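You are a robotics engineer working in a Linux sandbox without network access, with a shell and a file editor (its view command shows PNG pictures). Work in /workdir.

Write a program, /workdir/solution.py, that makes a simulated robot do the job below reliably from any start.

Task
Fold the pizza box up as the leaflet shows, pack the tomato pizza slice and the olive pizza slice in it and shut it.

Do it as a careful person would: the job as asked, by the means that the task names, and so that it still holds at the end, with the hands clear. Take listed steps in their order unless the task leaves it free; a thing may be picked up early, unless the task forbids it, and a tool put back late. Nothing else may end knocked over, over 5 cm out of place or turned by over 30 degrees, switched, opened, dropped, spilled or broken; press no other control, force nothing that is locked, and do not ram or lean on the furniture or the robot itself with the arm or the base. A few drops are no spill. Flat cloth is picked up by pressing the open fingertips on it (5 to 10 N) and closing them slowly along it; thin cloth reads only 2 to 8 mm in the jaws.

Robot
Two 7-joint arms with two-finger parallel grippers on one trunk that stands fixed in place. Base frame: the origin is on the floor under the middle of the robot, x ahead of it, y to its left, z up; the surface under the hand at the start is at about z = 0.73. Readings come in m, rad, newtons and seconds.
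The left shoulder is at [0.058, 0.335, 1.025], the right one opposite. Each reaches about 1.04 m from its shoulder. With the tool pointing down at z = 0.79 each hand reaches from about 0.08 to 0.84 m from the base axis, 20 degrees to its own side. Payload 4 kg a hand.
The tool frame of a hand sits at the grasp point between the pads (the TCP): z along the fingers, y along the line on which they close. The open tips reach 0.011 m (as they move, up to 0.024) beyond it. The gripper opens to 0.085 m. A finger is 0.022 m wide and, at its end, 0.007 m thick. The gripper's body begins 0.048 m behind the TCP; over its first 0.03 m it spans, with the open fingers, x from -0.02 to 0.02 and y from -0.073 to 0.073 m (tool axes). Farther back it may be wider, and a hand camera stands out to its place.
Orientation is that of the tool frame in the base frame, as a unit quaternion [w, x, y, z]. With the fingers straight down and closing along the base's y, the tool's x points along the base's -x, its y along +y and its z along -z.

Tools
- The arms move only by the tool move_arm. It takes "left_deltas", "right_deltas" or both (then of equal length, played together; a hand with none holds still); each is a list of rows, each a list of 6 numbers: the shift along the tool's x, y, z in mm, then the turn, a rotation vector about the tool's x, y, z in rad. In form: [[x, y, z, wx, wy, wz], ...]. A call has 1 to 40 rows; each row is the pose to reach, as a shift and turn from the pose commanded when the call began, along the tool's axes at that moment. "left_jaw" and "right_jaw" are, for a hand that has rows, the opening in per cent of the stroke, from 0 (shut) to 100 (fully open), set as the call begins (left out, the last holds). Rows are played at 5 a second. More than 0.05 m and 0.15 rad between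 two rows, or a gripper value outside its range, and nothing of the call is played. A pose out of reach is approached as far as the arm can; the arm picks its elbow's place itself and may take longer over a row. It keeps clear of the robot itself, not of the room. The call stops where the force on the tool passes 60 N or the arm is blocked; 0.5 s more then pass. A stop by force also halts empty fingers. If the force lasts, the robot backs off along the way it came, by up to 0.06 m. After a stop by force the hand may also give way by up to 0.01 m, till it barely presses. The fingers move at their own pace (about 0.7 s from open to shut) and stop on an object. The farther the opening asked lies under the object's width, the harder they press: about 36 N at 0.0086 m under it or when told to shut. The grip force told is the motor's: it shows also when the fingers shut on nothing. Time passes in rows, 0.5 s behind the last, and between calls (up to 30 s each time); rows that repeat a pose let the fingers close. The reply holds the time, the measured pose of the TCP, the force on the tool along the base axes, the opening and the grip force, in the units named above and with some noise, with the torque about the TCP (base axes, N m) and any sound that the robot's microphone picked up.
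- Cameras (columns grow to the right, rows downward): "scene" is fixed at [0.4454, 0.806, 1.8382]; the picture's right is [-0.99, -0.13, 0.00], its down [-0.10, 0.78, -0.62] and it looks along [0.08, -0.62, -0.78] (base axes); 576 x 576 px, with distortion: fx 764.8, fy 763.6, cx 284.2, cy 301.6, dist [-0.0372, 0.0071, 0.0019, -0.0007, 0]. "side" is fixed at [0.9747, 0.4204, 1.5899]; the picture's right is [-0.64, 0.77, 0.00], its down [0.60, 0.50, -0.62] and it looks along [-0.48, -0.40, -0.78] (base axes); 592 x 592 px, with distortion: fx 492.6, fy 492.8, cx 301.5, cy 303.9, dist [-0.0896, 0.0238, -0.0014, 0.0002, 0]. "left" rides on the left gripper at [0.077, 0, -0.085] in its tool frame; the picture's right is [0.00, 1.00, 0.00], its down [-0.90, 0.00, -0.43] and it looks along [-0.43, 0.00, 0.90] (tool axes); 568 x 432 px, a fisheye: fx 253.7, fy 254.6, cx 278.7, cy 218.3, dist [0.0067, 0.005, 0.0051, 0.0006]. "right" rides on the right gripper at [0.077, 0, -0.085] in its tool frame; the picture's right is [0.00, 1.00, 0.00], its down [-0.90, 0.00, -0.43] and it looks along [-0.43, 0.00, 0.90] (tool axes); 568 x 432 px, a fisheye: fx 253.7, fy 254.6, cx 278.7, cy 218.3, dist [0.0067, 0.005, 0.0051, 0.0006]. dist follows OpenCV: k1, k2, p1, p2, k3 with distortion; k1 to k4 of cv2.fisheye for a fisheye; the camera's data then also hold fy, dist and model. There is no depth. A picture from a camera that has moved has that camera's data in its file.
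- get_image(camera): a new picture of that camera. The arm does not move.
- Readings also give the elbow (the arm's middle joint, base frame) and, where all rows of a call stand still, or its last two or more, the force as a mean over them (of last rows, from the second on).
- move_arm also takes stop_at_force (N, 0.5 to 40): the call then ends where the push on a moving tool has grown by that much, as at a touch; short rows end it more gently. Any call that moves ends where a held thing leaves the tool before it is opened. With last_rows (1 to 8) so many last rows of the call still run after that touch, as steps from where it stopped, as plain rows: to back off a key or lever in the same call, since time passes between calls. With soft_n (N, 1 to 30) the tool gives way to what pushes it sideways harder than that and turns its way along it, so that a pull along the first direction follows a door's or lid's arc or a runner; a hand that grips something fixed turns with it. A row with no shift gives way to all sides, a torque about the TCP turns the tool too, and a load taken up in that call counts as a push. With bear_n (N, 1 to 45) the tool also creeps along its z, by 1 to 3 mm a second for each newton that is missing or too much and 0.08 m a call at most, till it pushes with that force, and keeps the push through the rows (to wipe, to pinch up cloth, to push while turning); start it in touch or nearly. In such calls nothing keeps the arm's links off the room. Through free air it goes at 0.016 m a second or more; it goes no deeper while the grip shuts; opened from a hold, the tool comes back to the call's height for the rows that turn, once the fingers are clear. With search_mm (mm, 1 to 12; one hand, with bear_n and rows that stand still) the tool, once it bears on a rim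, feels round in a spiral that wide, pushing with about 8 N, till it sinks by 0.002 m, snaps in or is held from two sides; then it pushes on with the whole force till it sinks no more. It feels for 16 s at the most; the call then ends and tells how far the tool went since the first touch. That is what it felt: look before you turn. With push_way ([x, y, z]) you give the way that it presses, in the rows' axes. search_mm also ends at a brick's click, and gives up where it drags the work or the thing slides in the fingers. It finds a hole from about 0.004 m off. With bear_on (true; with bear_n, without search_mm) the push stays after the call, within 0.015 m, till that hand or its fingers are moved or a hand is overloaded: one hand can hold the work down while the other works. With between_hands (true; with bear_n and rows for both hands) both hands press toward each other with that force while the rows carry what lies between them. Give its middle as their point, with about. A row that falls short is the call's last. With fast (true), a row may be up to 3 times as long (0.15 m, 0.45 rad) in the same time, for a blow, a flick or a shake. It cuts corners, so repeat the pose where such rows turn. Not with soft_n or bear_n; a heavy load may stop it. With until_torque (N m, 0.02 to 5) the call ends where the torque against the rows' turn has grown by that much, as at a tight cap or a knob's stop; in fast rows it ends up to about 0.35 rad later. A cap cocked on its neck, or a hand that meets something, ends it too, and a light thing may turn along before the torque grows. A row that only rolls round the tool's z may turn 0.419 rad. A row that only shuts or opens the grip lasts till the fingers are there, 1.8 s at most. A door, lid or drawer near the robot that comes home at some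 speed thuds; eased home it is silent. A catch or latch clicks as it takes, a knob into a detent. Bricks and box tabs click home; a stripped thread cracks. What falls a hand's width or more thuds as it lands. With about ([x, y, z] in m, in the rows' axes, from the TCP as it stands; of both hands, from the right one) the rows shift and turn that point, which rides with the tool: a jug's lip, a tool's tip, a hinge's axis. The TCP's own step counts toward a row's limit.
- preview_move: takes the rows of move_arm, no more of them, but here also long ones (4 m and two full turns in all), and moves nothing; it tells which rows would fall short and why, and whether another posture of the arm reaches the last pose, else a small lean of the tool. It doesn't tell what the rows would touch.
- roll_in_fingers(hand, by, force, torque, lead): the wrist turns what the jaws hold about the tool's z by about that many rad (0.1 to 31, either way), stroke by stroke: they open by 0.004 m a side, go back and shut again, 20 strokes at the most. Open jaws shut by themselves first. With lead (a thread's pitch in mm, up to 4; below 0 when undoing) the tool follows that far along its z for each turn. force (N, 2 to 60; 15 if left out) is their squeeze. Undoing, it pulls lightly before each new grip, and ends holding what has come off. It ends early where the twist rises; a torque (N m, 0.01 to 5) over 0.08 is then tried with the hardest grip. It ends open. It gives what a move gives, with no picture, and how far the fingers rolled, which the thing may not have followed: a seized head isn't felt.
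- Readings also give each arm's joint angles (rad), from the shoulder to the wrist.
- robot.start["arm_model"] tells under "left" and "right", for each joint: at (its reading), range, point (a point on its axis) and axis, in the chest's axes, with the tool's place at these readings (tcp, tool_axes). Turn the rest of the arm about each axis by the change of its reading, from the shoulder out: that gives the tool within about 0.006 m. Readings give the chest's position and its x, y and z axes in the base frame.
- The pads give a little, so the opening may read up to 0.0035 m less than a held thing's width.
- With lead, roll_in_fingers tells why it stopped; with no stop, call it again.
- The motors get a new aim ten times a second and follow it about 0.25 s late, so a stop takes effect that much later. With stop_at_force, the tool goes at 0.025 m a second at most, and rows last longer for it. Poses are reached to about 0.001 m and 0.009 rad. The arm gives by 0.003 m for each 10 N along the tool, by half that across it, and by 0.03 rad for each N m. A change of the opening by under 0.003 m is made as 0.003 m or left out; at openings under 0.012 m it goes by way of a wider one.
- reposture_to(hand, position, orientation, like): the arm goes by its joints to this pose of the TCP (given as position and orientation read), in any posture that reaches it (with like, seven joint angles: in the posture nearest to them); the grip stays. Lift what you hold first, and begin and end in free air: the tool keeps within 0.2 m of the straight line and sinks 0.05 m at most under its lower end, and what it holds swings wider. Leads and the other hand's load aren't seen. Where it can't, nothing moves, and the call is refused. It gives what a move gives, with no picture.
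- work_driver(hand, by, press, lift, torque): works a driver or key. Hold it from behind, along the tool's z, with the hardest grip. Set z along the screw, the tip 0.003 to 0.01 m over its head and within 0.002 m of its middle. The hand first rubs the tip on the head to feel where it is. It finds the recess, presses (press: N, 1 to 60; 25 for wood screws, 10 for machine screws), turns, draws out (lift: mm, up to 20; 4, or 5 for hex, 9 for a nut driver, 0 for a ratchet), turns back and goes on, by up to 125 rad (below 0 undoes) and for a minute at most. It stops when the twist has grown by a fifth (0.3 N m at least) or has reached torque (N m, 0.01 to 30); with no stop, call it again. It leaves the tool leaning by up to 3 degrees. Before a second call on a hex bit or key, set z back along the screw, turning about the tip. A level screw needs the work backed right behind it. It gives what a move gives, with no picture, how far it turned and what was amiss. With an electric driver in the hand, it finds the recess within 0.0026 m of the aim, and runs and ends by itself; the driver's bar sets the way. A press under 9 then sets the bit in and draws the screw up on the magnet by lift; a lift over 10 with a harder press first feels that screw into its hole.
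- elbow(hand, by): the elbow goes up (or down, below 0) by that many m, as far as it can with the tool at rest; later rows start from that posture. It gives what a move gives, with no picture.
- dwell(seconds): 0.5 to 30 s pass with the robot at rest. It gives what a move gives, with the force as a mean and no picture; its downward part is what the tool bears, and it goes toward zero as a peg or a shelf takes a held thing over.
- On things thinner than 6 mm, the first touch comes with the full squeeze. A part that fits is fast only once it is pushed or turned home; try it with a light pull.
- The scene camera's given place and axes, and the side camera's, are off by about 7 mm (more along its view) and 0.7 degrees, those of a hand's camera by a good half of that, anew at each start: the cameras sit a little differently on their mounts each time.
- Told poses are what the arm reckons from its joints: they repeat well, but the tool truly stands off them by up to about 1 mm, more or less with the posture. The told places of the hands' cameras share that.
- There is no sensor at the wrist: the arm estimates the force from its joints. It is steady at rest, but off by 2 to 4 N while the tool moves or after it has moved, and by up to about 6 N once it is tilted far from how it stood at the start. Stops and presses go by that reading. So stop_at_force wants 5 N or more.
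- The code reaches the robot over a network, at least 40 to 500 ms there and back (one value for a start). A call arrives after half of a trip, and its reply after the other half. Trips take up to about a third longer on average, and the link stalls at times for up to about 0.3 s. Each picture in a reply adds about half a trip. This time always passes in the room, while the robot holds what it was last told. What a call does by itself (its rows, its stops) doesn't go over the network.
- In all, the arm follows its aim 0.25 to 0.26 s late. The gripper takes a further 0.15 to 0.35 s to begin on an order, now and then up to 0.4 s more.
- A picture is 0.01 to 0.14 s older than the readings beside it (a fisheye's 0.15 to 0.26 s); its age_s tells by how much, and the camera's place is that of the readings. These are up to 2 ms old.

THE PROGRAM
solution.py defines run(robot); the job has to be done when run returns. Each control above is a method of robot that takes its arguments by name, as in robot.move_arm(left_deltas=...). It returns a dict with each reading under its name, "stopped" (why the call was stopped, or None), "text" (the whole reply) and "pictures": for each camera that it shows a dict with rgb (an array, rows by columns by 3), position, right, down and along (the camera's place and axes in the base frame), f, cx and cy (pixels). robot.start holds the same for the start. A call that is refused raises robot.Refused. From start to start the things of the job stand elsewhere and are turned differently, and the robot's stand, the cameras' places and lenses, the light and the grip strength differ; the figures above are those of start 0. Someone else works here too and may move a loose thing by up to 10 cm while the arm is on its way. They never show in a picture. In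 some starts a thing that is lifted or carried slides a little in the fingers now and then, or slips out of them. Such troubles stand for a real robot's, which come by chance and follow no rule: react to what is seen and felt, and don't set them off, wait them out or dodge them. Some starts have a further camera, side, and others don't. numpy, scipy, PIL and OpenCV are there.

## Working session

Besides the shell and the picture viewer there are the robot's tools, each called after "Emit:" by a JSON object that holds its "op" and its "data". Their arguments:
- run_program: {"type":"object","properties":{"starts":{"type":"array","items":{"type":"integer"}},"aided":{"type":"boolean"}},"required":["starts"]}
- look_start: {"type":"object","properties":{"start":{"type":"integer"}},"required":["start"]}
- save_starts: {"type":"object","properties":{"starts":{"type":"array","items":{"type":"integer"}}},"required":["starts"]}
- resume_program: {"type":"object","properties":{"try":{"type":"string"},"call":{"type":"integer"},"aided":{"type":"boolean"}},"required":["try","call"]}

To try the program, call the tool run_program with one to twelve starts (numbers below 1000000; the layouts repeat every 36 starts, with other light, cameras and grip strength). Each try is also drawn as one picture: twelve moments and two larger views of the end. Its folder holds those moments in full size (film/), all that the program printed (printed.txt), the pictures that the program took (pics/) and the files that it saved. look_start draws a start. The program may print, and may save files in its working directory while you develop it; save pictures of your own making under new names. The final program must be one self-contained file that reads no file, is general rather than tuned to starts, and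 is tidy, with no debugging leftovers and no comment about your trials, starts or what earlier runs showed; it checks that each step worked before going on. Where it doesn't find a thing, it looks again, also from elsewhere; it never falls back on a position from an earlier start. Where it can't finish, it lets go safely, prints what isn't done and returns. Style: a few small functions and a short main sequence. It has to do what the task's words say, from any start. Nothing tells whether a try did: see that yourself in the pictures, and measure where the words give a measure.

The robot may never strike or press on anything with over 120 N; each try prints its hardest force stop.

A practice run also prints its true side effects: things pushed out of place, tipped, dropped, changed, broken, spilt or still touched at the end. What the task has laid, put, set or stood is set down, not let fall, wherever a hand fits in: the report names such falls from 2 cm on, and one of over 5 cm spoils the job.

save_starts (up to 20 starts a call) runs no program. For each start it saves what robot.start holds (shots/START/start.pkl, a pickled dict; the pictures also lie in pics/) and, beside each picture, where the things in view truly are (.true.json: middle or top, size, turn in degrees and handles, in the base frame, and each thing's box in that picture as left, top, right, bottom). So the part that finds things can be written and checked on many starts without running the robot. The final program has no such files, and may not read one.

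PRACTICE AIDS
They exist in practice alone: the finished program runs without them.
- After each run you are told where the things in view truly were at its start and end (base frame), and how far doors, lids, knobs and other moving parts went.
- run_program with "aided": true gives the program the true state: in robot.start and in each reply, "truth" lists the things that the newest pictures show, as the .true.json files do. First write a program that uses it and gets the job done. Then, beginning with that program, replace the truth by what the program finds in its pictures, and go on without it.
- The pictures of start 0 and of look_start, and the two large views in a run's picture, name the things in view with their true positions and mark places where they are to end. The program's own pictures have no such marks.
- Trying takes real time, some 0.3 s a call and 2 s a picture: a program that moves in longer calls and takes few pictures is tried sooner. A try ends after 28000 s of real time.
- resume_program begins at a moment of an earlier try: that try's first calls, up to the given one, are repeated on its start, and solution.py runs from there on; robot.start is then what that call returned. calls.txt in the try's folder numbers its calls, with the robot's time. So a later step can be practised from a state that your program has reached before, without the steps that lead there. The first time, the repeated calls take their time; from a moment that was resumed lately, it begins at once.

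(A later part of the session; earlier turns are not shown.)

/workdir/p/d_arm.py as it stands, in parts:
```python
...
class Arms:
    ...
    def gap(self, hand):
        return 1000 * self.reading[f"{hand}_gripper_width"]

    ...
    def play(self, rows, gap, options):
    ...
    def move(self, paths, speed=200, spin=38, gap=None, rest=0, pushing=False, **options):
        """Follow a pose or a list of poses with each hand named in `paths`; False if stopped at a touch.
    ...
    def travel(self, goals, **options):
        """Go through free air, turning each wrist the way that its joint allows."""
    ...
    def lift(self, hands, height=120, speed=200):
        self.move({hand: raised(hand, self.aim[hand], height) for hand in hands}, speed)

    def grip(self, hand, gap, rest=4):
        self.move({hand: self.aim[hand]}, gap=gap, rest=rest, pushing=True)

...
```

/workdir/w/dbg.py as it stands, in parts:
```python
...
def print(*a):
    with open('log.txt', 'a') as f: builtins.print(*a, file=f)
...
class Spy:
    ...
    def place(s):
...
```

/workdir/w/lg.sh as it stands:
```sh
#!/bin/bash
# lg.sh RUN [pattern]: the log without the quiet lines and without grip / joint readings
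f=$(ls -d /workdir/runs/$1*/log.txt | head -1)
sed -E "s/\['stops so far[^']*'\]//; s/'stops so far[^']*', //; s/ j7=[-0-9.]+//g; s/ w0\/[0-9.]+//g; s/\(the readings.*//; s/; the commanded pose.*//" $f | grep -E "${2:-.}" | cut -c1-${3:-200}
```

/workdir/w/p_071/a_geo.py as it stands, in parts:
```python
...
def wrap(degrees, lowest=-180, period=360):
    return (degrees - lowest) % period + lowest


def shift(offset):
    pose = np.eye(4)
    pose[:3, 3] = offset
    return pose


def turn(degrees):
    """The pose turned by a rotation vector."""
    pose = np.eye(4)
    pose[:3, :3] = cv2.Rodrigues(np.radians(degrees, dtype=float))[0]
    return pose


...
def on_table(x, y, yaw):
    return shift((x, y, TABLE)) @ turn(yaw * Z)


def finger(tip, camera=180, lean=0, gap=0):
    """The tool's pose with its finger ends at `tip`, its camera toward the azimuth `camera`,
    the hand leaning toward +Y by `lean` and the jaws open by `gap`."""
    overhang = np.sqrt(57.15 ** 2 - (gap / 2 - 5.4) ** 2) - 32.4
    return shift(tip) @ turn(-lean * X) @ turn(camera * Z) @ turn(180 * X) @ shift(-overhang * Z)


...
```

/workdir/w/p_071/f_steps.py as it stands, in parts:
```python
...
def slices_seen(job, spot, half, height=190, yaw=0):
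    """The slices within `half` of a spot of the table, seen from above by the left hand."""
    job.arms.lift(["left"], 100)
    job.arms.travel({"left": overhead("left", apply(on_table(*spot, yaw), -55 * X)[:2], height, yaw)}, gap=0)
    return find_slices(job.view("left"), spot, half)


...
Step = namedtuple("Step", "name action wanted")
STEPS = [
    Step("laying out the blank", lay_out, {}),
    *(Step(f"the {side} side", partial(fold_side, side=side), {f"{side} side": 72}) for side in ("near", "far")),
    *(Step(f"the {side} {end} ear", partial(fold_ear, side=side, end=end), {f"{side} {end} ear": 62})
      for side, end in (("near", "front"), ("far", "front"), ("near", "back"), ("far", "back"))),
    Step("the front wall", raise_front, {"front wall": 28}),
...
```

```bash
cd /workdir; cat w/dbg.py; for s in 152 153; do w/lg.sh 071_start$s 'grip_slice' 220; done; ls runs | tail -20
```

```text
# ================================================================ practice harness (not part of the final program)
import builtins, pickle, traceback, time as _time
np.set_printoptions(precision=1, suppress=True, linewidth=220)
def print(*a):
    with open('log.txt', 'a') as f: builtins.print(*a, file=f)
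SHORT = {'near side': 'right side', 'far side': 'left side', 'near wing': 'right lid wing', 'far wing': 'left lid wing', 'flap': 'lid flap',
         **{f'{a} {e} ear': f'{b} {e} ear' for a, b in (('near', 'right'), ('far', 'left')) for e in ('front', 'back')}}
abbr = lambda n: ''.join(w[0] if i < len(n.split()) - 1 else w[:4] for i, w in enumerate(n.split()))
class Spy:
    def __init__(s, robot):
        s.r, s.start, s.Refused, s.n, s.T, s.t, s.seen, s.fresh = robot, robot.start, robot.Refused, BASE, {}, 0, {}, set()
        s.note(robot.start)
    def note(s, r):
        t = r.get('truth')
        if t:
            for x in (t['things'] if isinstance(t, dict) else t): s.T[x['name']] = x; s.fresh.add(x['name'])
        s.t = r.get('t', s.t)
    def angle(s, n): return s.T.get('pizza box ' + SHORT.get(n, n), {}).get('now')
    def changes(s):
        o = []
        for n in PANELS:
            a = s.angle(n)
            if a is not None and abs(a - s.seen.get(n, 0)) > 2.5: s.seen[n] = a; o.append('%s=%.0f' % (abbr(n), a))
        for n, t in s.T.items():
            if n in ('pizza box', 'tomato pizza slice', 'olive pizza slice', 'serving board', 'pizza box leaflet'):
                k = np.r_[np.array(t['centre']) * 1000, t['yaw'] % 360, t['tilt']]
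                if n not in s.seen or abs(k - s.seen[n]).max() > 2.5: s.seen[n] = k; o.append('%s%s' % (n.split()[0 if 'slice' in n else -1], k.round().astype(int).tolist()))
        return ' '.join(o)
    def __getattr__(s, name):
        def call(**kw):
            r = getattr(s.r, name)(**kw); s.n += 1; s.note(r)
            if name != 'get_image':
                extra = [l[:170] for l in r['text'].split('\n') if l and not l.startswith(('stopped: no', 'stopped: None', 't:', 'left_', 'right_', 'chest', 'stops so far', 'left joints', 'right joints'))]
                who = [f.name for f in traceback.extract_stack()[:-1] if f.name not in ('call', 'play', 'move', 'run', 'attempt', '<module>', '_run', '_run_code', '_run_module_as_main', 'run_steps')][-2:]
                hs = [h for h in HANDS if h + '_deltas' in kw] or [kw.get('hand', 'left')]
                print('%s%d t%.0f %s' % ('!' if extra else ' ', s.n, s.t, '.'.join(who)), *['%s F%s w%.0f/%.1f j7=%.1f' % (h[0], np.round(r[h + '_contact_force']).astype(int).tolist(), r[h + '_gripper_width'] * 1000, r[h + '_grasp_force'], r[h + '_joint angles'][6]) for h in hs], s.changes(), extra or '')
            return r
        return call
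    def place(s):
        P = []; Q = []
        for n, q in ((' left side', (-91, 0)), (' right side', (91, 0)), (' front wall', (0, -94.6)), (' back wall', (0, 94.7)), (' lid flap', None), ('', (0, 0))):
            t = s.T.get('pizza box' + n)
            if t and q and 'pizza box' + n in s.fresh: P.append(t['pivot' if n else 'centre'][:2]); Q.append(q)
        if len(P) < 3: return None
        P = np.array(P) @ [1000, 1000j]; Q = np.array(Q) @ [1, 1j]
        r = ((P - P.mean()) * np.conj(Q - Q.mean())).sum(); r /= abs(r); c = P.mean() - r * Q.mean()
        return np.array([c.real, c.imag, np.degrees(np.angle(r)) % 360])
_see, _fit, _attempt, _survey, _find = Job.see, fit_box, attempt, survey, find_slices
LAST = {}; ONCE = True
def fit_box(*a, **k):
    r = _fit(*a, **k); LAST['q'] = '%d/%d' % ((r[3] < 2).sum(), len(r[3])); return r
def state(job): return dict(place=job.place, angles=job.angles, mounts=job.mounts, whites=job.whites, edge=job.edge, slices=[tuple(p) for p in job.slices])
def report(job, tag, hinges=()):
    spy = job.robot; tr = spy.place()
    err = None if tr is None else np.r_[job.place[:2] - tr[:2], wrap(job.place[2] - tr[2])]
    off = ['%s %.0f/%.0f' % (abbr(n), a, spy.angle(n)) for n, a in job.angles.items() if spy.angle(n) is not None and (n in hinges or abs(a - spy.angle(n)) > 14 and not n.endswith(' ear'))]
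    print('%s%d %s' % ('*' if err is not None and abs(err).max() > 2.5 else '-', spy.n, tag), job.place, 'err', err, LAST.get('q'), *off, spy.changes())
def see(job, hands, hinges=(), **k):
    spy = job.robot; spy.fresh.clear(); before = pickle.loads(pickle.dumps(state(job))); n = spy.n
    try: return _see(job, hands, hinges, **k)
    finally:
        report(job, 'see ' + ''.join(h[0] for h in hands), hinges)
        LOG.append(dict(n=n, hands=list(hands), hinges=list(hinges), before=before, truth=spy.place(), angles={a: spy.angle(a) for a in PANELS})); pickle.dump(LOG, open('sees.pkl', 'wb'))
Job.see = see; LOG = []
_locate = Job.locate
def locate(job, views, hinges=()):
    if len(views) == 1: job.robot.fresh.clear()
    r = _locate(job, views, hinges); LAST['q'] = r[2]; d = r[0] - job.place
    if len(views) == 1 and (r[2] < 45 or np.any(abs(d) > (6, 6, 2))): print('*%d confirm' % job.robot.n, d, r[2])
    return r
Job.locate = locate
def find_slices(*a):
    r = _find(*a); print('-  slices', [(p.place.round().tolist(), round(float(p.redness), 2)) for p in r]); return r
def attempt(job, step):
    print('#STEP', step.name, 'call', job.robot.n, 't%.0f' % job.robot.t); pickle.dump(state(job), open('state_%d.pkl' % job.robot.n, 'wb'))
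    _attempt(job, step)
    if step.name.startswith('shut'): job.arms.wait(20); job.look(step.wanted)
def survey(job):
    if STATE:
        job.__dict__.update(STATE); job.slices = [Slice(*p) for p in job.slices]; return
    _survey(job); report(job, 'survey'); print('-  edge', job.edge, 'board', job.board, job.mounts)
_run = run
def run(robot):
    global BASE, STATE
    if STATES:
        _, BASE, name, n, STATE = min(STATES, key=lambda s: abs(s[0] - robot.start["t"]))
        STEPS[:] = STEPS[[s.name for s in STEPS].index(name):][:n]
    spy = Spy(robot)
    try: _run(spy)
    except Exception: print('!CRASH', traceback.format_exc())
    print('#END call', spy.n, 't%.0f' % spy.t, {abbr(n): round(spy.angle(n)) for n in PANELS if spy.angle(n) is not None})
 276 t583 grip_slice.grip l F[-1, 0, -1] w58/0.1  
 277 t585 grip_slice.grip l F[-1, 0, 0] w50/2.1  
 296 t615 grip_slice.grip l F[1, -1, 0] w58/0.0  
!297 t617 grip_slice.grip l F[0, -1, -1] w51/1.1  ['stopped in row 6 (left hand): the held thing left the tool
 298 t618 grip_slice.grip l F[0, -1, -1] w51/0.9  
 272 t661 grip_slice.grip l F[4, 1, -1] w58/0.0  
 273 t664 grip_slice.grip l F[4, 1, 0] w50/1.8  
 292 t699 grip_slice.grip l F[2, 2, -1] w58/0.0  
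!293 t701 grip_slice.grip l F[1, 2, -1] w52/0.5  ['stopped in row 7 (left hand): the held thing left the tool
!294 t703 grip_slice.grip l F[2, 2, -1] w50/1.7  ['stopped in row 1 (left hand): the held thing left the tool
 295 t704 grip_slice.grip l F[2, 2, -1] w50/1.3  
061_start114
062_start114
063_start114
064_start114
065_start114
066_start114
067_start114
068_start114
069_start114
069_start140
069_start39
070_start114
071_start145
071_start146
071_start149
071_start151
071_start152
071_start153
071_start154
071_start155
```

```bash
cd /workdir; ls runs/071_start152 | head -30; sed -n 290,300p runs/071_start152/calls.txt | cut -c1-300; for d in runs/071_*; do echo $d; grep -n 'grip_slice' $d/log.txt | cut -c1-90; done; cat w/exp.py
```

```text
calls.txt
film
film.png
log.txt
pics
printed.txt
sees.pkl
solution.py
state_106.pkl
state_130.pkl
state_158.pkl
state_17.pkl
state_198.pkl
state_202.pkl
state_221.pkl
state_248.pkl
state_262.pkl
state_306.pkl
state_40.pkl
state_58.pkl
state_70.pkl
state_82.pkl
state_9.pkl
state_94.pkl
290 606.8 s move_arm
291 606.9 s get_image
292 608.4 s move_arm
293 609.9 s move_arm
294 612.2 s move_arm
295 613.0 s move_arm
296 615.0 s move_arm
297 617.0 s move_arm
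298 618.1 s move_arm
299 619.7 s move_arm
300 622.7 s move_arm
runs/071_start145
263: 277 t603 grip_slice.grip l F[1, -1, -2] w58/0.1 j7=1.0  
264: 278 t606 grip_slice.grip l F[1, -2, 1] w50/2.1 j7=1.0  
284: 298 t639 grip_slice.grip l F[0, 1, 0] w58/0.0 j7=1.2  
285: 299 t641 grip_slice.grip l F[0, 1, 2] w49/2.3 j7=1.2  
runs/071_start146
257: 272 t590 grip_slice.grip l F[-1, 1, -1] w58/0.0 j7=1.0  
258: 273 t593 grip_slice.grip l F[-2, 1, 0] w50/1.3 j7=1.0  
277: 292 t623 grip_slice.grip l F[-1, 0, 0] w58/0.1 j7=0.9  
278: 293 t625 grip_slice.grip l F[-1, 0, 2] w50/1.5 j7=0.9  
runs/071_start149
260: 275 t664 grip_slice.grip l F[0, 0, -1] w58/0.1 j7=1.1  
261: 276 t666 grip_slice.grip l F[0, 1, 2] w50/1.2 j7=1.1  
280: 295 t701 grip_slice.grip l F[0, 1, 0] w58/0.1 j7=1.1  
281: 296 t704 grip_slice.grip l F[0, 1, 0] w50/1.6 j7=1.1  
runs/071_start151
261: 275 t696 grip_slice.grip l F[0, 1, -2] w58/0.1 j7=0.0  
262: 276 t699 grip_slice.grip l F[0, 0, 0] w50/1.2 j7=-0.0  
281: 295 t735 grip_slice.grip l F[0, 0, 0] w58/0.0 j7=0.4  
282: 296 t738 grip_slice.grip l F[0, 0, 0] w50/1.5 j7=0.4  
runs/071_start152
261: 276 t583 grip_slice.grip l F[-1, 0, -1] w58/0.1 j7=0.8  
262: 277 t585 grip_slice.grip l F[-1, 0, 0] w50/2.1 j7=0.8  
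281: 296 t615 grip_slice.grip l F[1, -1, 0] w58/0.0 j7=1.0  
282:!297 t617 grip_slice.grip l F[0, -1, -1] w51/1.1 j7=1.0  ['stopped in row 6 (left hand
283: 298 t618 grip_slice.grip l F[0, -1, -1] w51/0.9 j7=1.0  
runs/071_start153
258: 272 t661 grip_slice.grip l F[4, 1, -1] w58/0.0 j7=-0.3  
259: 273 t664 grip_slice.grip l F[4, 1, 0] w50/1.8 j7=-0.3  
278: 292 t699 grip_slice.grip l F[2, 2, -1] w58/0.0 j7=-0.1  
279:!293 t701 grip_slice.grip l F[1, 2, -1] w52/0.5 j7=-0.1  ['stopped in row 7 (left hand
280:!294 t703 grip_slice.grip l F[2, 2, -1] w50/1.7 j7=-0.1  ['stopped in row 1 (left hand
281: 295 t704 grip_slice.grip l F[2, 2, -1] w50/1.3 j7=-0.1  
runs/071_start154
263: 279 t618 grip_slice.grip l F[0, 0, -1] w58/0.0 j7=2.0  
264: 280 t620 grip_slice.grip l F[0, 0, 0] w50/2.7 j7=2.0  
283: 299 t654 grip_slice.grip l F[-1, 0, 0] w58/0.0 j7=2.2  
284: 300 t656 grip_slice.grip l F[-1, 0, 1] w50/1.2 j7=2.2  
runs/071_start155
260: 275 t608 grip_slice.grip l F[0, 0, -1] w58/0.0 j7=1.6  
261: 276 t610 grip_slice.grip l F[0, 0, 0] w50/1.6 j7=1.6  
280: 295 t644 grip_slice.grip l F[1, 0, 0] w58/0.0 j7=1.6  
281: 296 t646 grip_slice.grip l F[1, 1, 2] w50/0.9 j7=1.6  

def show(job, tag):
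    r = job.arms.reading
    return '%s%.1f/%.1f' % (tag, r['left_gripper_width'] * 1000, r['left_grasp_force'])
def probe(job):
    arms = job.arms; rng = np.random.default_rng(6)
    pieces = sorted(slices_seen(job, (590, 80), 170), key=lambda p: -p.redness)
    for n, piece in enumerate(pieces):
        def over(z, gap, d=(0, 0, 0)):
            return on_table(*piece.place[:2], wrap(piece.place[2], 215, 180)) @ shift((d[0], d[1], 0)) @ turn(d[2] * Z) @ finger((0, 0, z), 0, gap=gap)
        arms.travel({"left": over(100, 70)}, gap=70)
        arms.move({"left": over(36, 70)}, 100)
        for k in range(36):
            d = rng.uniform(-1, 1, 3) * (4, 2.0, 2.0); z = rng.uniform(14, 16)
            arms.move({"left": over(z, 50, d)}, 40, gap=rng.uniform(66, 74), rest=1)
            arms.grip("left", 58 + rng.uniform(-.2, .2)); w0 = arms.gap("left"); arms.grip("left", w0 - 8.85, 11)
            print('  >', n, k, '%.1f' % w0, show(job, ''))
            arms.grip("left", 63, 0)
        arms.lift(["left"], 100)
STEPS[:] = [Step('packing the slices', probe, {})]
```

```bash
cd /workdir; grep '  >' runs/070_start114/log.txt | awk '{print $4, $5}' | tr '\n' ';'; echo; for r in 068 066 065; do echo $r; grep '  >' runs/${r}_start114/log.txt | cut -c4- | tr '\n' ';' | cut -c1-1500; echo; done
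```

```text
58.8 48.8/2.2;58.5 50.0/1.9;58.0 49.6/2.3;58.5 50.0/2.0;58.0 49.6/2.8;58.5 50.0/2.0;58.0 49.6/1.9;58.5 50.0/1.4;58.8 50.3/1.9;58.5 50.0/1.9;58.0 49.6/2.1;58.5 50.0/1.8;57.6 49.6/2.6;58.5 50.0/1.0;58.0 49.6/2.3;58.5 50.0/1.9;58.0 49.6/2.0;58.5 50.0/1.8;58.8 50.3/2.4;58.5 48.8/2.7;58.8 49.1/2.4;58.0 49.6/1.7;58.5 50.0/2.4;58.0 49.6/1.8;58.5 50.0/2.1;58.0 49.6/1.7;58.5 50.0/1.9;58.0 49.6/2.2;58.5 50.0/1.4;58.0 49.6/2.1;58.5 50.0/1.7;58.0 49.6/1.7;58.5 50.0/1.1;57.6 49.6/1.9;58.5 48.8/2.6;58.5 50.0/1.3;58.0 49.6/2.6;58.5 50.0/2.0;58.0 49.6/1.6;58.5 50.0/1.5;58.0 49.6/1.8;58.5 50.0/2.2;58.0 49.6/1.6;58.5 50.0/2.4;58.0 49.6/2.1;58.5 50.0/1.9;58.0 49.6/2.1;58.5 50.0/1.7;57.6 49.6/2.7;58.5 50.0/1.7;57.6 49.1/1.9;58.5 48.5/2.1;58.5 50.0/1.1;57.6 49.1/2.3;58.5 48.8/2.6;58.5 50.0/1.7;58.0 49.6/1.9;58.5 50.0/1.8;58.0 49.6/2.0;58.5 50.0/1.8;57.6 49.6/2.0;58.5 50.0/1.5;58.8 50.3/1.4;58.0 49.6/2.6;58.5 50.0/2.3;58.0 49.6/1.8;58.5 50.0/1.7;58.0 49.6/2.1;58.5 50.0/1.8;58.0 49.6/2.2;58.5 50.0/1.8;58.0 49.6/1.9;
068
 0 0 54.1/0.4 56.8/0.0 49.6/2.0; 0 1 53.6/0.5 57.6/0.1 49.1/2.2; 0 2 53.2/0.3 57.1/0.1 48.8/2.6; 0 3 53.2/0.3 56.8/0.0 47.6/2.8; 0 4 53.6/0.5 57.6/0.1 49.1/2.1; 0 5 53.2/0.6 57.1/0.1 49.1/2.1; 0 6 53.2/0.3 56.8/0.2 !49.1/1.8; 0 7 53.2/1.1 57.1/0.0 48.8/2.1; 0 8 52.9/0.5 56.8/0.1 !48.8/1.7; 0 9 53.6/0.5 57.6/0.1 49.6/2.1; 0 10 53.2/0.9 57.6/0.0 49.1/2.5; 0 11 53.2/0.2 57.1/0.0 47.6/3.5; 0 12 53.6/0.7 57.6/0.1 49.1/2.1; 0 13 53.6/0.7 57.1/0.0 49.1/2.4; 0 14 53.2/0.4 57.1/0.1 47.9/3.1; 0 15 54.1/0.6 56.8/0.1 49.6/2.1; 0 16 53.6/0.1 57.6/0.0 49.1/2.5; 0 17 53.2/0.3 57.1/0.1 47.6/2.6; 0 18 54.1/0.9 56.8/0.1 49.6/2.3; 0 19 53.6/0.5 57.6/0.1 49.1/2.6; 0 20 53.2/0.2 57.1/0.2 49.1/2.9; 0 21 53.2/0.6 56.8/0.0 47.6/3.1; 0 22 53.6/1.0 57.6/0.1 49.1/2.6; 0 23 53.2/0.9 57.1/0.0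 47.9/2.3; 0 24 52.9/0.5 56.8/0.1 !48.8/0.5; 0 25 52.9/0.0 57.6/0.1 49.1/0.9; 0 26 52.9/0.0 56.8/0.1 46.7/1.7; 0 27 52.9/0.0 56.8/0.0 49.1/1.3; 0 28 53.2/0.2 57.1/0.0 47.3/2.0; 0 29 53.2/0.1 57.1/0.1 47.3/1.5; 0 30 52.9/0.1 56.8/0.0 !49.1/0.2; 0 31 53.2/0.0 57.1/0.0 47.3/1.5; 0 32 53.2/0.1 57.1/0.2 47.3/2.3; 0 33 52.9/0.1 56.8/0.0 !49.1/0.5; 1 0 53.6/1.6 49.1/2.1; 1 1 53.2/0.3 49.6/1.7; 1 2 53.6/0.2 49.6/1.8; 1 3 53.6/0.5 49.1/1.2; 1 4 53.6/0.8 !49.1/2.2; 1 5 53.6/1.1 !49.1/1.2; 1 6 53.6/1.1 49.1/2.0; 1 7 53.2/0.3 49.6/1.8; 1 8 53.6/0.5 49.1/2.6; 1 9 53.6/0.1 !49.6/2.0; 1 10 53.6/0.4 !49.1/1.3; 1 11 53.6/0.1 !49.1/2.0; 1 12 53.2/0.3 50.0/1.3; 1 13 52.9/0.7 49.6/1.8; 1 14 53.6/0.9 49.1/2.2; 1 15 53.2/0.1 50.0/1.5; 1 1

066
 0 0 52:50.8/1.2 up:50.8/1.0 z779; 0 1 52:50.3/1.7; 0 2 52:52.4/0.3 50.4:50.3/1.1; 0 3 52:52.9/0.7 50.9:50.8/0.4; 0 4 52:52.0/1.0 50.0:50.0/0.7; 0 5 52:52.4/0.6 50.4:50.8/0.9; 0 6 52:52.0/0.2 50.0:50.3/0.7 up:50.3/0.6 z778; 0 7 52:52.4/0.5 50.4:50.8/0.4; 0 8 52:52.9/0.4 50.9:51.7/0.5; 0 9 52:52.4/0.8 50.4:50.8/0.7; 0 10 52:52.0/0.6 50.0:50.3/1.0; 0 11 52:52.0/0.2 50.0:49.6/0.8; 0 12 52:52.4/0.0 50.4:49.6/0.9 up:49.6/1.0 z779; 0 13 52:52.9/0.1 50.9:52.9/0.0; 0 14 52:52.9/0.0 50.9:52.9/0.0; 0 15 52:52.9/0.1 50.9:52.9/0.1; 0 16 52:52.9/0.1 50.9:52.9/0.0; 0 17 52:52.9/0.1 50.9:52.9/0.1; 0 18 52:52.9/0.1 50.9:50.8/0.4 up:50.8/0.0 z750; 0 19 52:52.0/0.5 50.0:50.3/2.2; 0 20 52:52.4/0.6 50.4:50.3/0.7; 0 21 52:52.4/0.1 50.4:49.6/0.4; 0 22 52:52.0/1.0 50.0:50.3/0.4; 0 23 52:52.4/0.2 50.4:50.0/0.6; 0 24 52:52.0/0.4 50.0:50.0/0.9 up:50.3/0.6 z773; 0 25 52:52.4/0.1 50.4:49.6/1.0; 0 26 52:52.9/0.1 50.9:52.9/0.0; 0 27 52:52.9/0.1 50.9:52.9/0.1; 0 28 52:52.9/0.0 50.9:52.9/0.0; 0 29 52:52.9/0.2 50.9:52.9/0.1; 0 30 52:52.9/0.1 50.9:52.9/0.0 up:52.9/0.1 z749; 0 31 52:52.9/0.0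 50.9:52.9/0.0; 0 32 52:52.9/0.0 50.9:52.9/0.0; 0 33 52:52.9/0.0 50.9:52.9/0.1; 0 34 52:52.9/0.1 50.9:52.9/0.0; 0 35 52:52.9/0.0 50.9:52.9/0.1; 1 0 52:49.6/2.6 up:52.4/0.1 z750; 1 1 52:50.3/1.9; 1 2 52:52.4/0.6 50.7:49.1/1.7; 1 3 52:52.0/0.9 50.3:50.3/1.0; 1 4 52:52.9/0.3 51.2:52.0/0.8; 1 5 52:52.0/1.2 50.3:50.8/1.0; 1 6 52:50.3/1.1 up:50.3/1.1 z779; 1 7 52:52.9/1.1 51.2:52.0/0.7; 1 8 52:52.0/1.0 50.3:50.8/0.9; 1 9 52:52.0/

065
 0 0 1.30 47.6/3.4; 0 1 1.30 49.1/2.3; 0 2 1.30 48.8/2.7; 0 3 1.30 47.9/10.0; 0 4 1.20 49.1/3.5; 0 5 1.50 49.1/2.5; 0 6 2.00 48.5/2.8; 0 7 1.30 49.1/1.6; 0 8 1.30 48.8/2.1; 0 9 1.50 48.8/1.7; 1 0 1.50 49.1/6.6; 1 1 1.30 47.3/3.4; 1 2 2.10 48.8/2.8; 1 3 1.30 48.8/2.1; 1 4 1.30 49.1/2.5; 1 5 1.30 49.1/2.0; 1 6 1.30 48.8/2.6; 1 7 1.30 49.1/2.1; 1 8 1.30 49.1/2.0; 1 9 1.20 49.1/2.3;
```

```bash
cd /workdir; grep '#STEP pack' runs/071_start15[23]/log.txt; cat > w/exp.py <<'EOF'

def show(job, tag):
    r = job.arms.reading
    return '%s%.1f/%.1f' % (tag, r['left_gripper_width'] * 1000, r['left_grasp_force'])
def probe(job):
    arms = job.arms; rng = np.random.default_rng(6)
    pieces = sorted(slices_seen(job, np.mean([p.place[:2] for p in job.slices], axis=0), 170), key=lambda p: -p.redness)
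    for n, piece in enumerate(pieces):
        def over(z, gap, d=(0, 0, 0)):
            return on_table(*piece.place[:2], wrap(piece.place[2], 215, 180)) @ shift((d[0], d[1], 0)) @ turn(d[2] * Z) @ finger((0, 0, z), 0, gap=gap)
        arms.travel({"left": over(100, 70)}, gap=70)
        arms.move({"left": over(36, 70)}, 100)
        for k in range(24):
            d = rng.uniform(-1, 1, 3) * (4, 1.0, 2.0); z = rng.uniform(14, 16)
            arms.move({"left": over(z, 50, d)}, 40, gap=70, rest=1)
            s, D = ((57.7, 8.85), (58.2, 8.85), (58.2, 7.85))[k % 3]
            arms.grip("left", s); w0 = arms.gap("left"); out = []
            st = arms.play([{"left": arms.aim["left"]}] * 7, w0 - D, {}); out.append(show(job, '!' if st else ''))
            st = arms.play([{"left": arms.aim["left"]}] * 5, None, {}); out.append(show(job, '!' if st else ''))
            print('  >', n, k, s, D, '%.1f' % w0, *out)
            arms.grip("left", 63, 0)
        arms.lift(["left"], 100)
STEPS[:] = [Step('packing the slices', probe, {})]
EOF
```

```text
runs/071_start152/log.txt:#STEP packing the slices call 262 t562
runs/071_start153/log.txt:#STEP packing the slices call 258 t636
```

```bash
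cd /workdir; python3 w/mk.py exp 071_start152:262 071_start153:258; tail -5 solution.py | cut -c1-200
```

```text
            st = arms.play([{"left": arms.aim["left"]}] * 5, None, {}); out.append(show(job, '!' if st else ''))
            print('  >', n, k, s, D, '%.1f' % w0, *out)
            arms.grip("left", 63, 0)
        arms.lift(["left"], 100)
STEPS[:] = [Step('packing the slices', probe, {})]
```

Emit:
{"op": "resume_program", "data": {"try": "071_start153", "call": 258, "aided": true}}

```text
start 153: the program ran to its end; ended at 1137 s after 249 calls; force stops 0; side effects: none; picture: runs/072_start153/film.png
truly, at the start (base frame, m): pizza box middle [0.397, -0.149, 0.731], turned 167.0 degrees; tomato pizza slice middle [0.475, 0.139, 0.75], turned -167.0 degrees; pizza box inside top [0.397, -0.15, 0.732], turned 167.0 degrees; olive pizza slice middle [0.453, 0.222, 0.75], turned -162.0 degrees; bottle pump middle [0.551, 0.47, 0.796], turned 0.0 degrees; serving board middle [0.464, 0.181, 0.736], turned 105.0 degrees; pizza box left side middle [0.511, -0.175, 0.731], turned to 0.0 degrees (shut 90.0, open 0.0); pizza box leaflet middle [0.738, -0.269, 0.863], turned -107.0 degrees; pizza box left back ear middle [0.484, -0.292, 0.731], turned to 0.0 degrees (shut 90.0, open 0.0); pizza box left front ear middle [0.538, -0.057, 0.731], turned to -0.0 degrees (shut 90.0, open 0.0); pizza box back wall middle [0.37, -0.267, 0.731], turned to -0.0 degrees (shut 90.0, open 0.0); pizza box front wall middle [0.424, -0.031, 0.731], turned to -0.0 degrees (shut 90.0, open 0.0); pizza box wall top middle [0.431, -0.004, 0.731], turned to -0.0 degrees (shut 90.0, open 0.0); palm brush middle [0.63, 0.475, 0.774], turned 90.0 degrees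; pizza box inner wall middle [0.437, 0.023, 0.731], turned to -0.0 degrees (shut 90.0, open 0.0); pizza box left lid wing middle [0.448, -0.409, 0.731], turned to 0.0 degrees (shut 90.0, open 0.0)
truly, at the end (base frame, m): pizza box middle [0.34, -0.058, 0.731], turned 180.0 degrees; tomato pizza slice middle [0.475, 0.139, 0.75], turned -168.0 degrees; pizza box inside top [0.34, -0.059, 0.732], turned 180.0 degrees; olive pizza slice middle [0.454, 0.224, 0.75], turned -163.0 degrees; serving board middle [0.464, 0.181, 0.736], turned 105.0 degrees; pizza box right lid wing middle [0.252, -0.299, 0.752], turned to 92.8 degrees (shut 90.0, open 0.0); pizza box left front ear middle [0.403, 0.034, 0.757], turned to 89.6 degrees (shut 90.0, open 0.0); pizza box lid middle [0.339, -0.295, 0.731], turned to -0.2 degrees (shut 90.0, open 0.0); pizza box right back ear middle [0.277, -0.148, 0.757], turned to 92.9 degrees (shut 90.0, open 0.0); pizza box wall top middle [0.341, 0.035, 0.783], turned to 94.0 degrees (shut 90.0, open 0.0); pizza box left lid wing middle [0.425, -0.3, 0.752], turned to 93.4 degrees (shut 90.0, open 0.0); pizza box front wall middle [0.341, 0.037, 0.757], turned to 89.5 degrees (shut 90.0, open 0.0); pizza box back wall middle [0.34, -0.178, 0.731], turned to 0.1 degrees (shut 90.0, open 0.0); pizza box inner wall middle [0.341, 0.032, 0.757], turned to 85.2 degrees (shut 90.0, open 0.0); pizza box left back ear middle [0.403, -0.149, 0.757], turned to 92.9 degrees (shut 90.0, open 0.0); pizza box lid flap middle [0.338, -0.396, 0.751], turned to 65.1 degrees (shut 90.0, open 0.0)
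truly, parts that move: pizza box left side turns from 90 (shut) to 0 (open) degrees: 0 at the start, 0 to 149.2 on the way, 89.8 at the end; pizza box left back ear turns from 90 (shut) to 0 (open) degrees: 0 at the start, -27.7 to 157.3 on the way, 92.9 at the end; pizza box left front ear turns from 90 (shut) to 0 (open) degrees: -0 at the start, -27.7 to 157.3 on the way, 89.6 at the end; pizza box back wall turns from 90 (shut) to 0 (open) degrees: -0 at the start, -3.5 to 82.8 on the way, 0.1 at the end; pizza box front wall turns from 90 (shut) to 0 (open) degrees: -0 at the start, -0.1 to 90.5 on the way, 89.5 at the end; pizza box wall top turns from 90 (shut) to 0 (open) degrees: -0 at the start, -0 to 102.7 on the way, 94 at the end; pizza box inner wall turns from 90 (shut) to 0 (open) degrees: -0 at the start, -0 to 104.8 on the way, 85.2 at the end; pizza box left lid wing turns from 90 (shut) to 0 (open) degrees: 0 at the start, 0 to 156.4 on the way, 93.4 at the end
```

```bash
cd /workdir; grep '  >' runs/072_start153/log.txt | cut -c4- | sort -k3,3 -k4,4 -s | awk '{k=$3" "$4; if(k!=p){printf "\n%s: ",k;p=k}; printf "%s>%s,%s; ",$5,$6,$7}'
```

```text
57.7 8.85: 58.3>49.9/1.5,49.9/1.7; 58.1>49.9/2.3,49.9/1.7; 58.1>49.9/2.3,49.9/2.0; 58.1>!56.4/1.5,49.7/1.0; 57.6>!49.2/0.6,49.2/0.8; 57.6>49.2/1.6,49.2/1.0; 58.1>49.2/0.7,49.2/1.2; 58.1>49.7/1.4,49.7/1.2; 58.1>49.9/1.9,49.9/1.5; 58.1>49.7/1.9,49.7/1.4; 57.6>49.7/2.3,49.7/1.8; 57.6>49.7/2.0,49.7/1.7; 57.6>49.7/2.0,49.7/2.1; 57.6>49.7/1.6,49.7/2.3; 57.6>49.7/2.0,49.7/2.1; 57.6>49.7/2.1,49.7/2.6; 
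58.2 7.85: 58.3>51.1/1.5,51.1/0.7; 58.3>51.1/1.7,51.1/2.1; 58.3>50.9/1.3,50.9/1.5; 58.1>50.4/1.2,50.4/1.2; 58.3>50.9/0.8,50.9/0.3; 58.8>50.9/0.6,50.9/0.6; 58.8>51.1/1.4,50.9/0.5; 58.8>51.1/0.9,51.1/0.3; 58.3>51.1/1.3,51.1/1.0; 58.1>50.9/0.9,50.9/1.5; 58.1>50.9/1.1,50.9/1.4; 58.1>50.9/1.1,50.9/1.1; 58.1>50.9/1.2,50.9/1.1; 58.1>50.9/0.9,50.9/0.9; 58.1>50.9/0.8,50.9/2.0; 58.1>50.9/1.6,50.9/1.5; 
58.2 8.85: 58.8>50.9/0.4,50.4/1.3; 58.8>50.4/1.8,50.4/1.4; 58.8>50.4/1.5,50.4/1.4; 58.3>49.9/1.3,49.9/1.6; 58.1>49.7/0.6,49.7/0.8; 58.3>49.7/1.3,49.7/0.9; 58.3>49.7/1.6,49.7/0.7; 58.3>49.9/1.2,49.9/0.9; 58.8>50.4/1.7,50.4/1.1; 58.3>50.4/1.5,50.4/1.7; 58.3>50.4/1.7,50.4/1.8; 58.3>50.4/1.8,50.4/1.3; 58.3>50.4/1.6,50.4/1.4; 58.3>49.9/1.7,49.9/1.4; 58.3>49.9/1.3,49.9/1.3; 58.3>50.4/2.3,50.4/1.7; 
```

Emit:
{"op": "resume_program", "data": {"try": "071_start152", "call": 262, "aided": true}}

```text
start 152: the program ran to its end; ended at 976 s after 249 calls; force stops 0; side effects: none; picture: runs/073_start152/film.png
truly, at the start (base frame, m): pizza box middle [0.452, -0.217, 0.731], turned -171.0 degrees; tomato pizza slice middle [0.474, 0.169, 0.75], turned 112.0 degrees; pizza box inside top [0.452, -0.219, 0.732], turned -171.0 degrees; olive pizza slice middle [0.553, 0.205, 0.75], turned 117.0 degrees; pizza box left back ear middle [0.586, -0.318, 0.731], turned to 0.0 degrees (shut 90.0, open 0.0); pizza box left side middle [0.568, -0.199, 0.731], turned to 0.0 degrees (shut 90.0, open 0.0); serving board middle [0.514, 0.187, 0.736], turned 24.0 degrees; pizza box back wall middle [0.471, -0.337, 0.731], turned to -0.0 degrees (shut 90.0, open 0.0); pizza box leaflet middle [0.774, -0.175, 0.863], turned -83.0 degrees; pizza box left lid wing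 middle [0.597, -0.439, 0.731], turned to 0.0 degrees (shut 90.0, open 0.0); pizza box lid middle [0.489, -0.452, 0.731], turned to 0.0 degrees (shut 90.0, open 0.0); pizza box left front ear middle [0.548, -0.079, 0.731], turned to -0.0 degrees (shut 90.0, open 0.0); pizza box inner wall middle [0.424, -0.042, 0.731], turned to -0.0 degrees (shut 90.0, open 0.0); pizza box front wall middle [0.433, -0.098, 0.731], turned to -0.0 degrees (shut 90.0, open 0.0); pizza box right back ear middle [0.355, -0.354, 0.731], turned to 0.0 degrees (shut 90.0, open 0.0); pizza box right side middle [0.336, -0.236, 0.731], turned to 0.0 degrees (shut 90.0, open 0.0)
truly, at the end (base frame, m): pizza box middle [0.392, -0.058, 0.731], turned 180.0 degrees; tomato pizza slice middle [0.473, 0.168, 0.75], turned 113.0 degrees; pizza box inside top [0.392, -0.059, 0.732], turned 180.0 degrees; olive pizza slice middle [0.552, 0.204, 0.75], turned 117.0 degrees; serving board middle [0.513, 0.187, 0.736], turned 24.0 degrees; pizza box right lid wing middle [0.304, -0.299, 0.752], turned to 92.7 degrees (shut 90.0, open 0.0); pizza box left front ear middle [0.454, 0.034, 0.757], turned to 89.6 degrees (shut 90.0, open 0.0); pizza box right back ear middle [0.328, -0.148, 0.757], turned to 92.7 degrees (shut 90.0, open 0.0); pizza box lid middle [0.39, -0.296, 0.731], turned to -0.2 degrees (shut 90.0, open 0.0); pizza box left lid wing middle [0.476, -0.3, 0.752], turned to 94.4 degrees (shut 90.0, open 0.0); pizza box back wall middle [0.391, -0.179, 0.731], turned to 0.1 degrees (shut 90.0, open 0.0); pizza box left back ear middle [0.454, -0.15, 0.757], turned to 91.3 degrees (shut 90.0, open 0.0); pizza box wall top middle [0.392, 0.035, 0.783], turned to 94.1 degrees (shut 90.0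, open 0.0); pizza box lid flap middle [0.39, -0.396, 0.751], turned to 64.4 degrees (shut 90.0, open 0.0); pizza box front wall middle [0.392, 0.037, 0.757], turned to 89.5 degrees (shut 90.0, open 0.0); pizza box inner wall middle [0.392, 0.032, 0.757], turned to 85.1 degrees (shut 90.0, open 0.0)
truly, parts that move: pizza box left back ear turns from 90 (shut) to 0 (open) degrees: 0 at the start, -27.7 to 154.9 on the way, 91.3 at the end; pizza box left side turns from 90 (shut) to 0 (open) degrees: 0 at the start, 0 to 149.6 on the way, 90.1 at the end; pizza box back wall turns from 90 (shut) to 0 (open) degrees: -0 at the start, -2.7 to 82.3 on the way, 0.1 at the end; pizza box left lid wing turns from 90 (shut) to 0 (open) degrees: 0 at the start, 0 to 158.5 on the way, 94.4 at the end; pizza box lid turns from 90 (shut) to 0 (open) degrees: 0 at the start, -3.2 to 7.6 on the way, -0.2 at the end; pizza box left front ear turns from 90 (shut) to 0 (open) degrees: -0 at the start, -27.7 to 157.6 on the way, 89.6 at the end; pizza box inner wall turns from 90 (shut) to 0 (open) degrees: -0 at the start, -0 to 104.5 on the way, 85.1 at the end; pizza box front wall turns from 90 (shut) to 0 (open) degrees: -0 at the start, -0.1 to 90.6 on the way, 89.5 at the end
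```

```bash
cd /workdir; grep '  >' runs/073_start152/log.txt | cut -c4- | sort -k3,3 -k4,4 -s | awk '{k=$3" "$4; if(k!=p){printf "\n%s: ",k;p=k}; printf "%s>%s,%s; ",$5,$6,$7}'
```

```text
57.7 8.85: 58.0>49.7/1.6,49.7/1.7; 58.0>49.7/1.7,49.9/1.5; 58.0>49.9/2.3,49.9/1.6; 57.7>49.7/1.9,49.7/2.4; 58.5>!49.9/1.6,49.9/0.6; 58.5>49.9/1.5,49.9/1.3; 57.7>49.1/1.4,49.1/1.0; 58.5>49.9/1.5,49.9/0.9; 58.0>49.7/2.4,49.7/1.6; 57.7>49.7/2.1,49.7/1.9; 57.7>49.1/1.9,49.1/2.1; 57.7>49.7/1.8,49.7/2.2; 57.7>!49.7/1.7,49.7/0.8; 58.5>49.9/1.3,49.9/1.5; 57.7>!49.7/0.7,49.1/0.9; 58.0>49.7/2.3,49.7/1.5; 
58.2 7.85: 58.5>51.2/1.4,50.7/1.4; 58.5>!51.2/1.1,51.2/1.1; 58.5>!52.0/0.7,51.5/0.7; 58.8>51.2/1.5,51.2/1.0; 58.5>48.4/2.2,48.4/1.9; 58.5>50.7/0.8,50.7/0.6; 58.0>50.4/1.3,50.4/1.4; 58.5>51.2/0.2,51.2/1.2; 58.5>!51.2/0.9,50.7/0.7; 58.0>50.7/1.3,50.7/1.1; 58.0>50.7/1.5,50.7/1.4; 58.0>50.4/1.7,50.4/0.8; 58.0>50.4/0.9,50.4/1.0; 58.5>49.7/1.7,49.7/1.1; 58.8>50.7/1.2,50.7/0.5; 58.5>50.7/1.0,50.7/0.4; 
58.2 8.85: 58.8>49.7/2.1,49.7/2.0; 58.8>50.4/1.5,50.4/2.2; 58.8>50.4/1.1,50.4/1.1; 58.5>49.9/1.7,49.9/2.0; 58.8>50.4/1.2,50.4/1.4; 58.8>50.4/1.4,50.4/0.8; 58.5>!49.9/1.1,49.9/1.6; 58.0>49.7/1.8,49.7/1.7; 58.5>50.4/2.1,50.4/1.6; 58.5>49.9/1.3,49.9/1.2; 58.5>49.9/1.7,49.9/1.4; 58.5>49.9/1.6,49.9/2.0; 58.5>49.9/1.2,49.9/1.5; 58.8>50.4/1.5,50.4/1.1; 58.0>49.7/1.1,49.7/0.5; 58.8>!50.4/0.0,50.4/0.8; 
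```

```bash
cd /workdir; cat w/ed.py; for d in runs/071_*; do echo $(basename $d) $(grep -E '^[-*][0-9]+ see' $d/log.txt | sed -E 's/^[-*][0-9]+ see lr \[ *([-0-9.]+) +([-0-9.]+) +([-0-9.]+) *\].*/\1 \2 \3/' | awk '{printf "(%d,%d,%d) ",$1,$2,$3}'); done
```

```text
def sub(f,a,b,n=1):
    f='/workdir/'+f; s=open(f).read(); assert s.count(a)>=1,(f,a); open(f,'w').write(s.replace(a,b) if n==0 else s.replace(a,b,n))
def between(f,a,b,new):
    f='/workdir/'+f; s=open(f).read(); i=s.index(a); j=s.index(b,i+1) if b else len(s); open(f,'w').write(s[:i]+new+s[j:])
071_start145 (451,-109,179) (454,-109,178) (452,-111,177) (457,-114,174) (457,-114,174) (457,-114,174) (457,-115,174) (458,-115,174) (460,-114,174) (442,-9,180) (442,-8,180) (442,-8,180) (442,-8,180) (448,-9,179) (393,-10,179) (394,-10,179) (394,-10,179) (391,-10,179) (391,-9,179)
071_start146 (451,-188,181) (454,-187,180) (452,-190,179) (457,-193,176) (458,-193,176) (459,-194,176) (459,-194,176) (459,-195,176) (460,-197,176) (442,-64,180) (444,-65,179) (444,-65,179) (444,-65,180) (448,-64,179) (393,-62,179) (394,-63,179) (395,-63,179) (397,-63,179) (397,-64,179)
071_start149 (507,-210,178) (511,-210,178) (509,-212,177) (514,-214,175) (514,-213,175) (515,-214,175) (516,-215,175) (517,-216,175) (519,-216,175) (489,-88,179) (490,-89,179) (491,-88,179) (491,-88,179) (495,-89,179) (441,-89,179) (443,-89,179) (442,-89,179) (445,-90,179) (445,-90,179)
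071_start151 (353,-166,180) (354,-165,179) (352,-167,179) (357,-170,176) (356,-170,176) (356,-170,176) (357,-170,176) (356,-170,176) (359,-170,176) (359,-41,180) (359,-41,180) (358,-40,180) (359,-41,180) (360,-40,180) (310,-41,180) (311,-41,180) (312,-42,180) (312,-42,180) (312,-42,180)
071_start152 (449,-183,181) (452,-183,180) (451,-184,180) (458,-188,176) (458,-188,176) (459,-189,176) (459,-190,176) (461,-191,176) (462,-192,176) (440,-57,179) (441,-57,179) (442,-57,179) (442,-57,179) (446,-57,179) (390,-58,180) (391,-57,179) (392,-57,179) (390,-56,179) (390,-55,179)
071_start153 (401,-184,179) (403,-183,179) (401,-186,178) (405,-188,176) (405,-188,176) (405,-188,176) (406,-189,176) (406,-189,176) (408,-190,176) (390,-56,179) (390,-57,179) (390,-56,179) (390,-56,179) (393,-56,179) (340,-57,179) (343,-57,179) (343,-56,179) (341,-52,179) (341,-52,179)
071_start154 (343,-130,186) (400,-149,180) (400,-149,180) (398,-151,179) (404,-154,176) (403,-154,176) (404,-154,176) (404,-155,176) (404,-156,176) (404,-157,176) (389,-24,179) (389,-24,179) (389,-22,179) (389,-23,179) (391,-23,179) (338,-24,179) (340,-25,179) (341,-27,179) (342,-25,178) (342,-25,179)
071_start155 (500,-123,180) (504,-123,179) (502,-125,178) (506,-126,177) (506,-127,177) (507,-127,177) (507,-128,177) (509,-127,177) (509,-128,177) (491,-10,179) (492,-11,179) (492,-11,179) (492,-10,179) (498,-10,178) (440,-10,179) (441,-9,179) (439,-8,179) (441,-6,178) (441,-6,178)
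```

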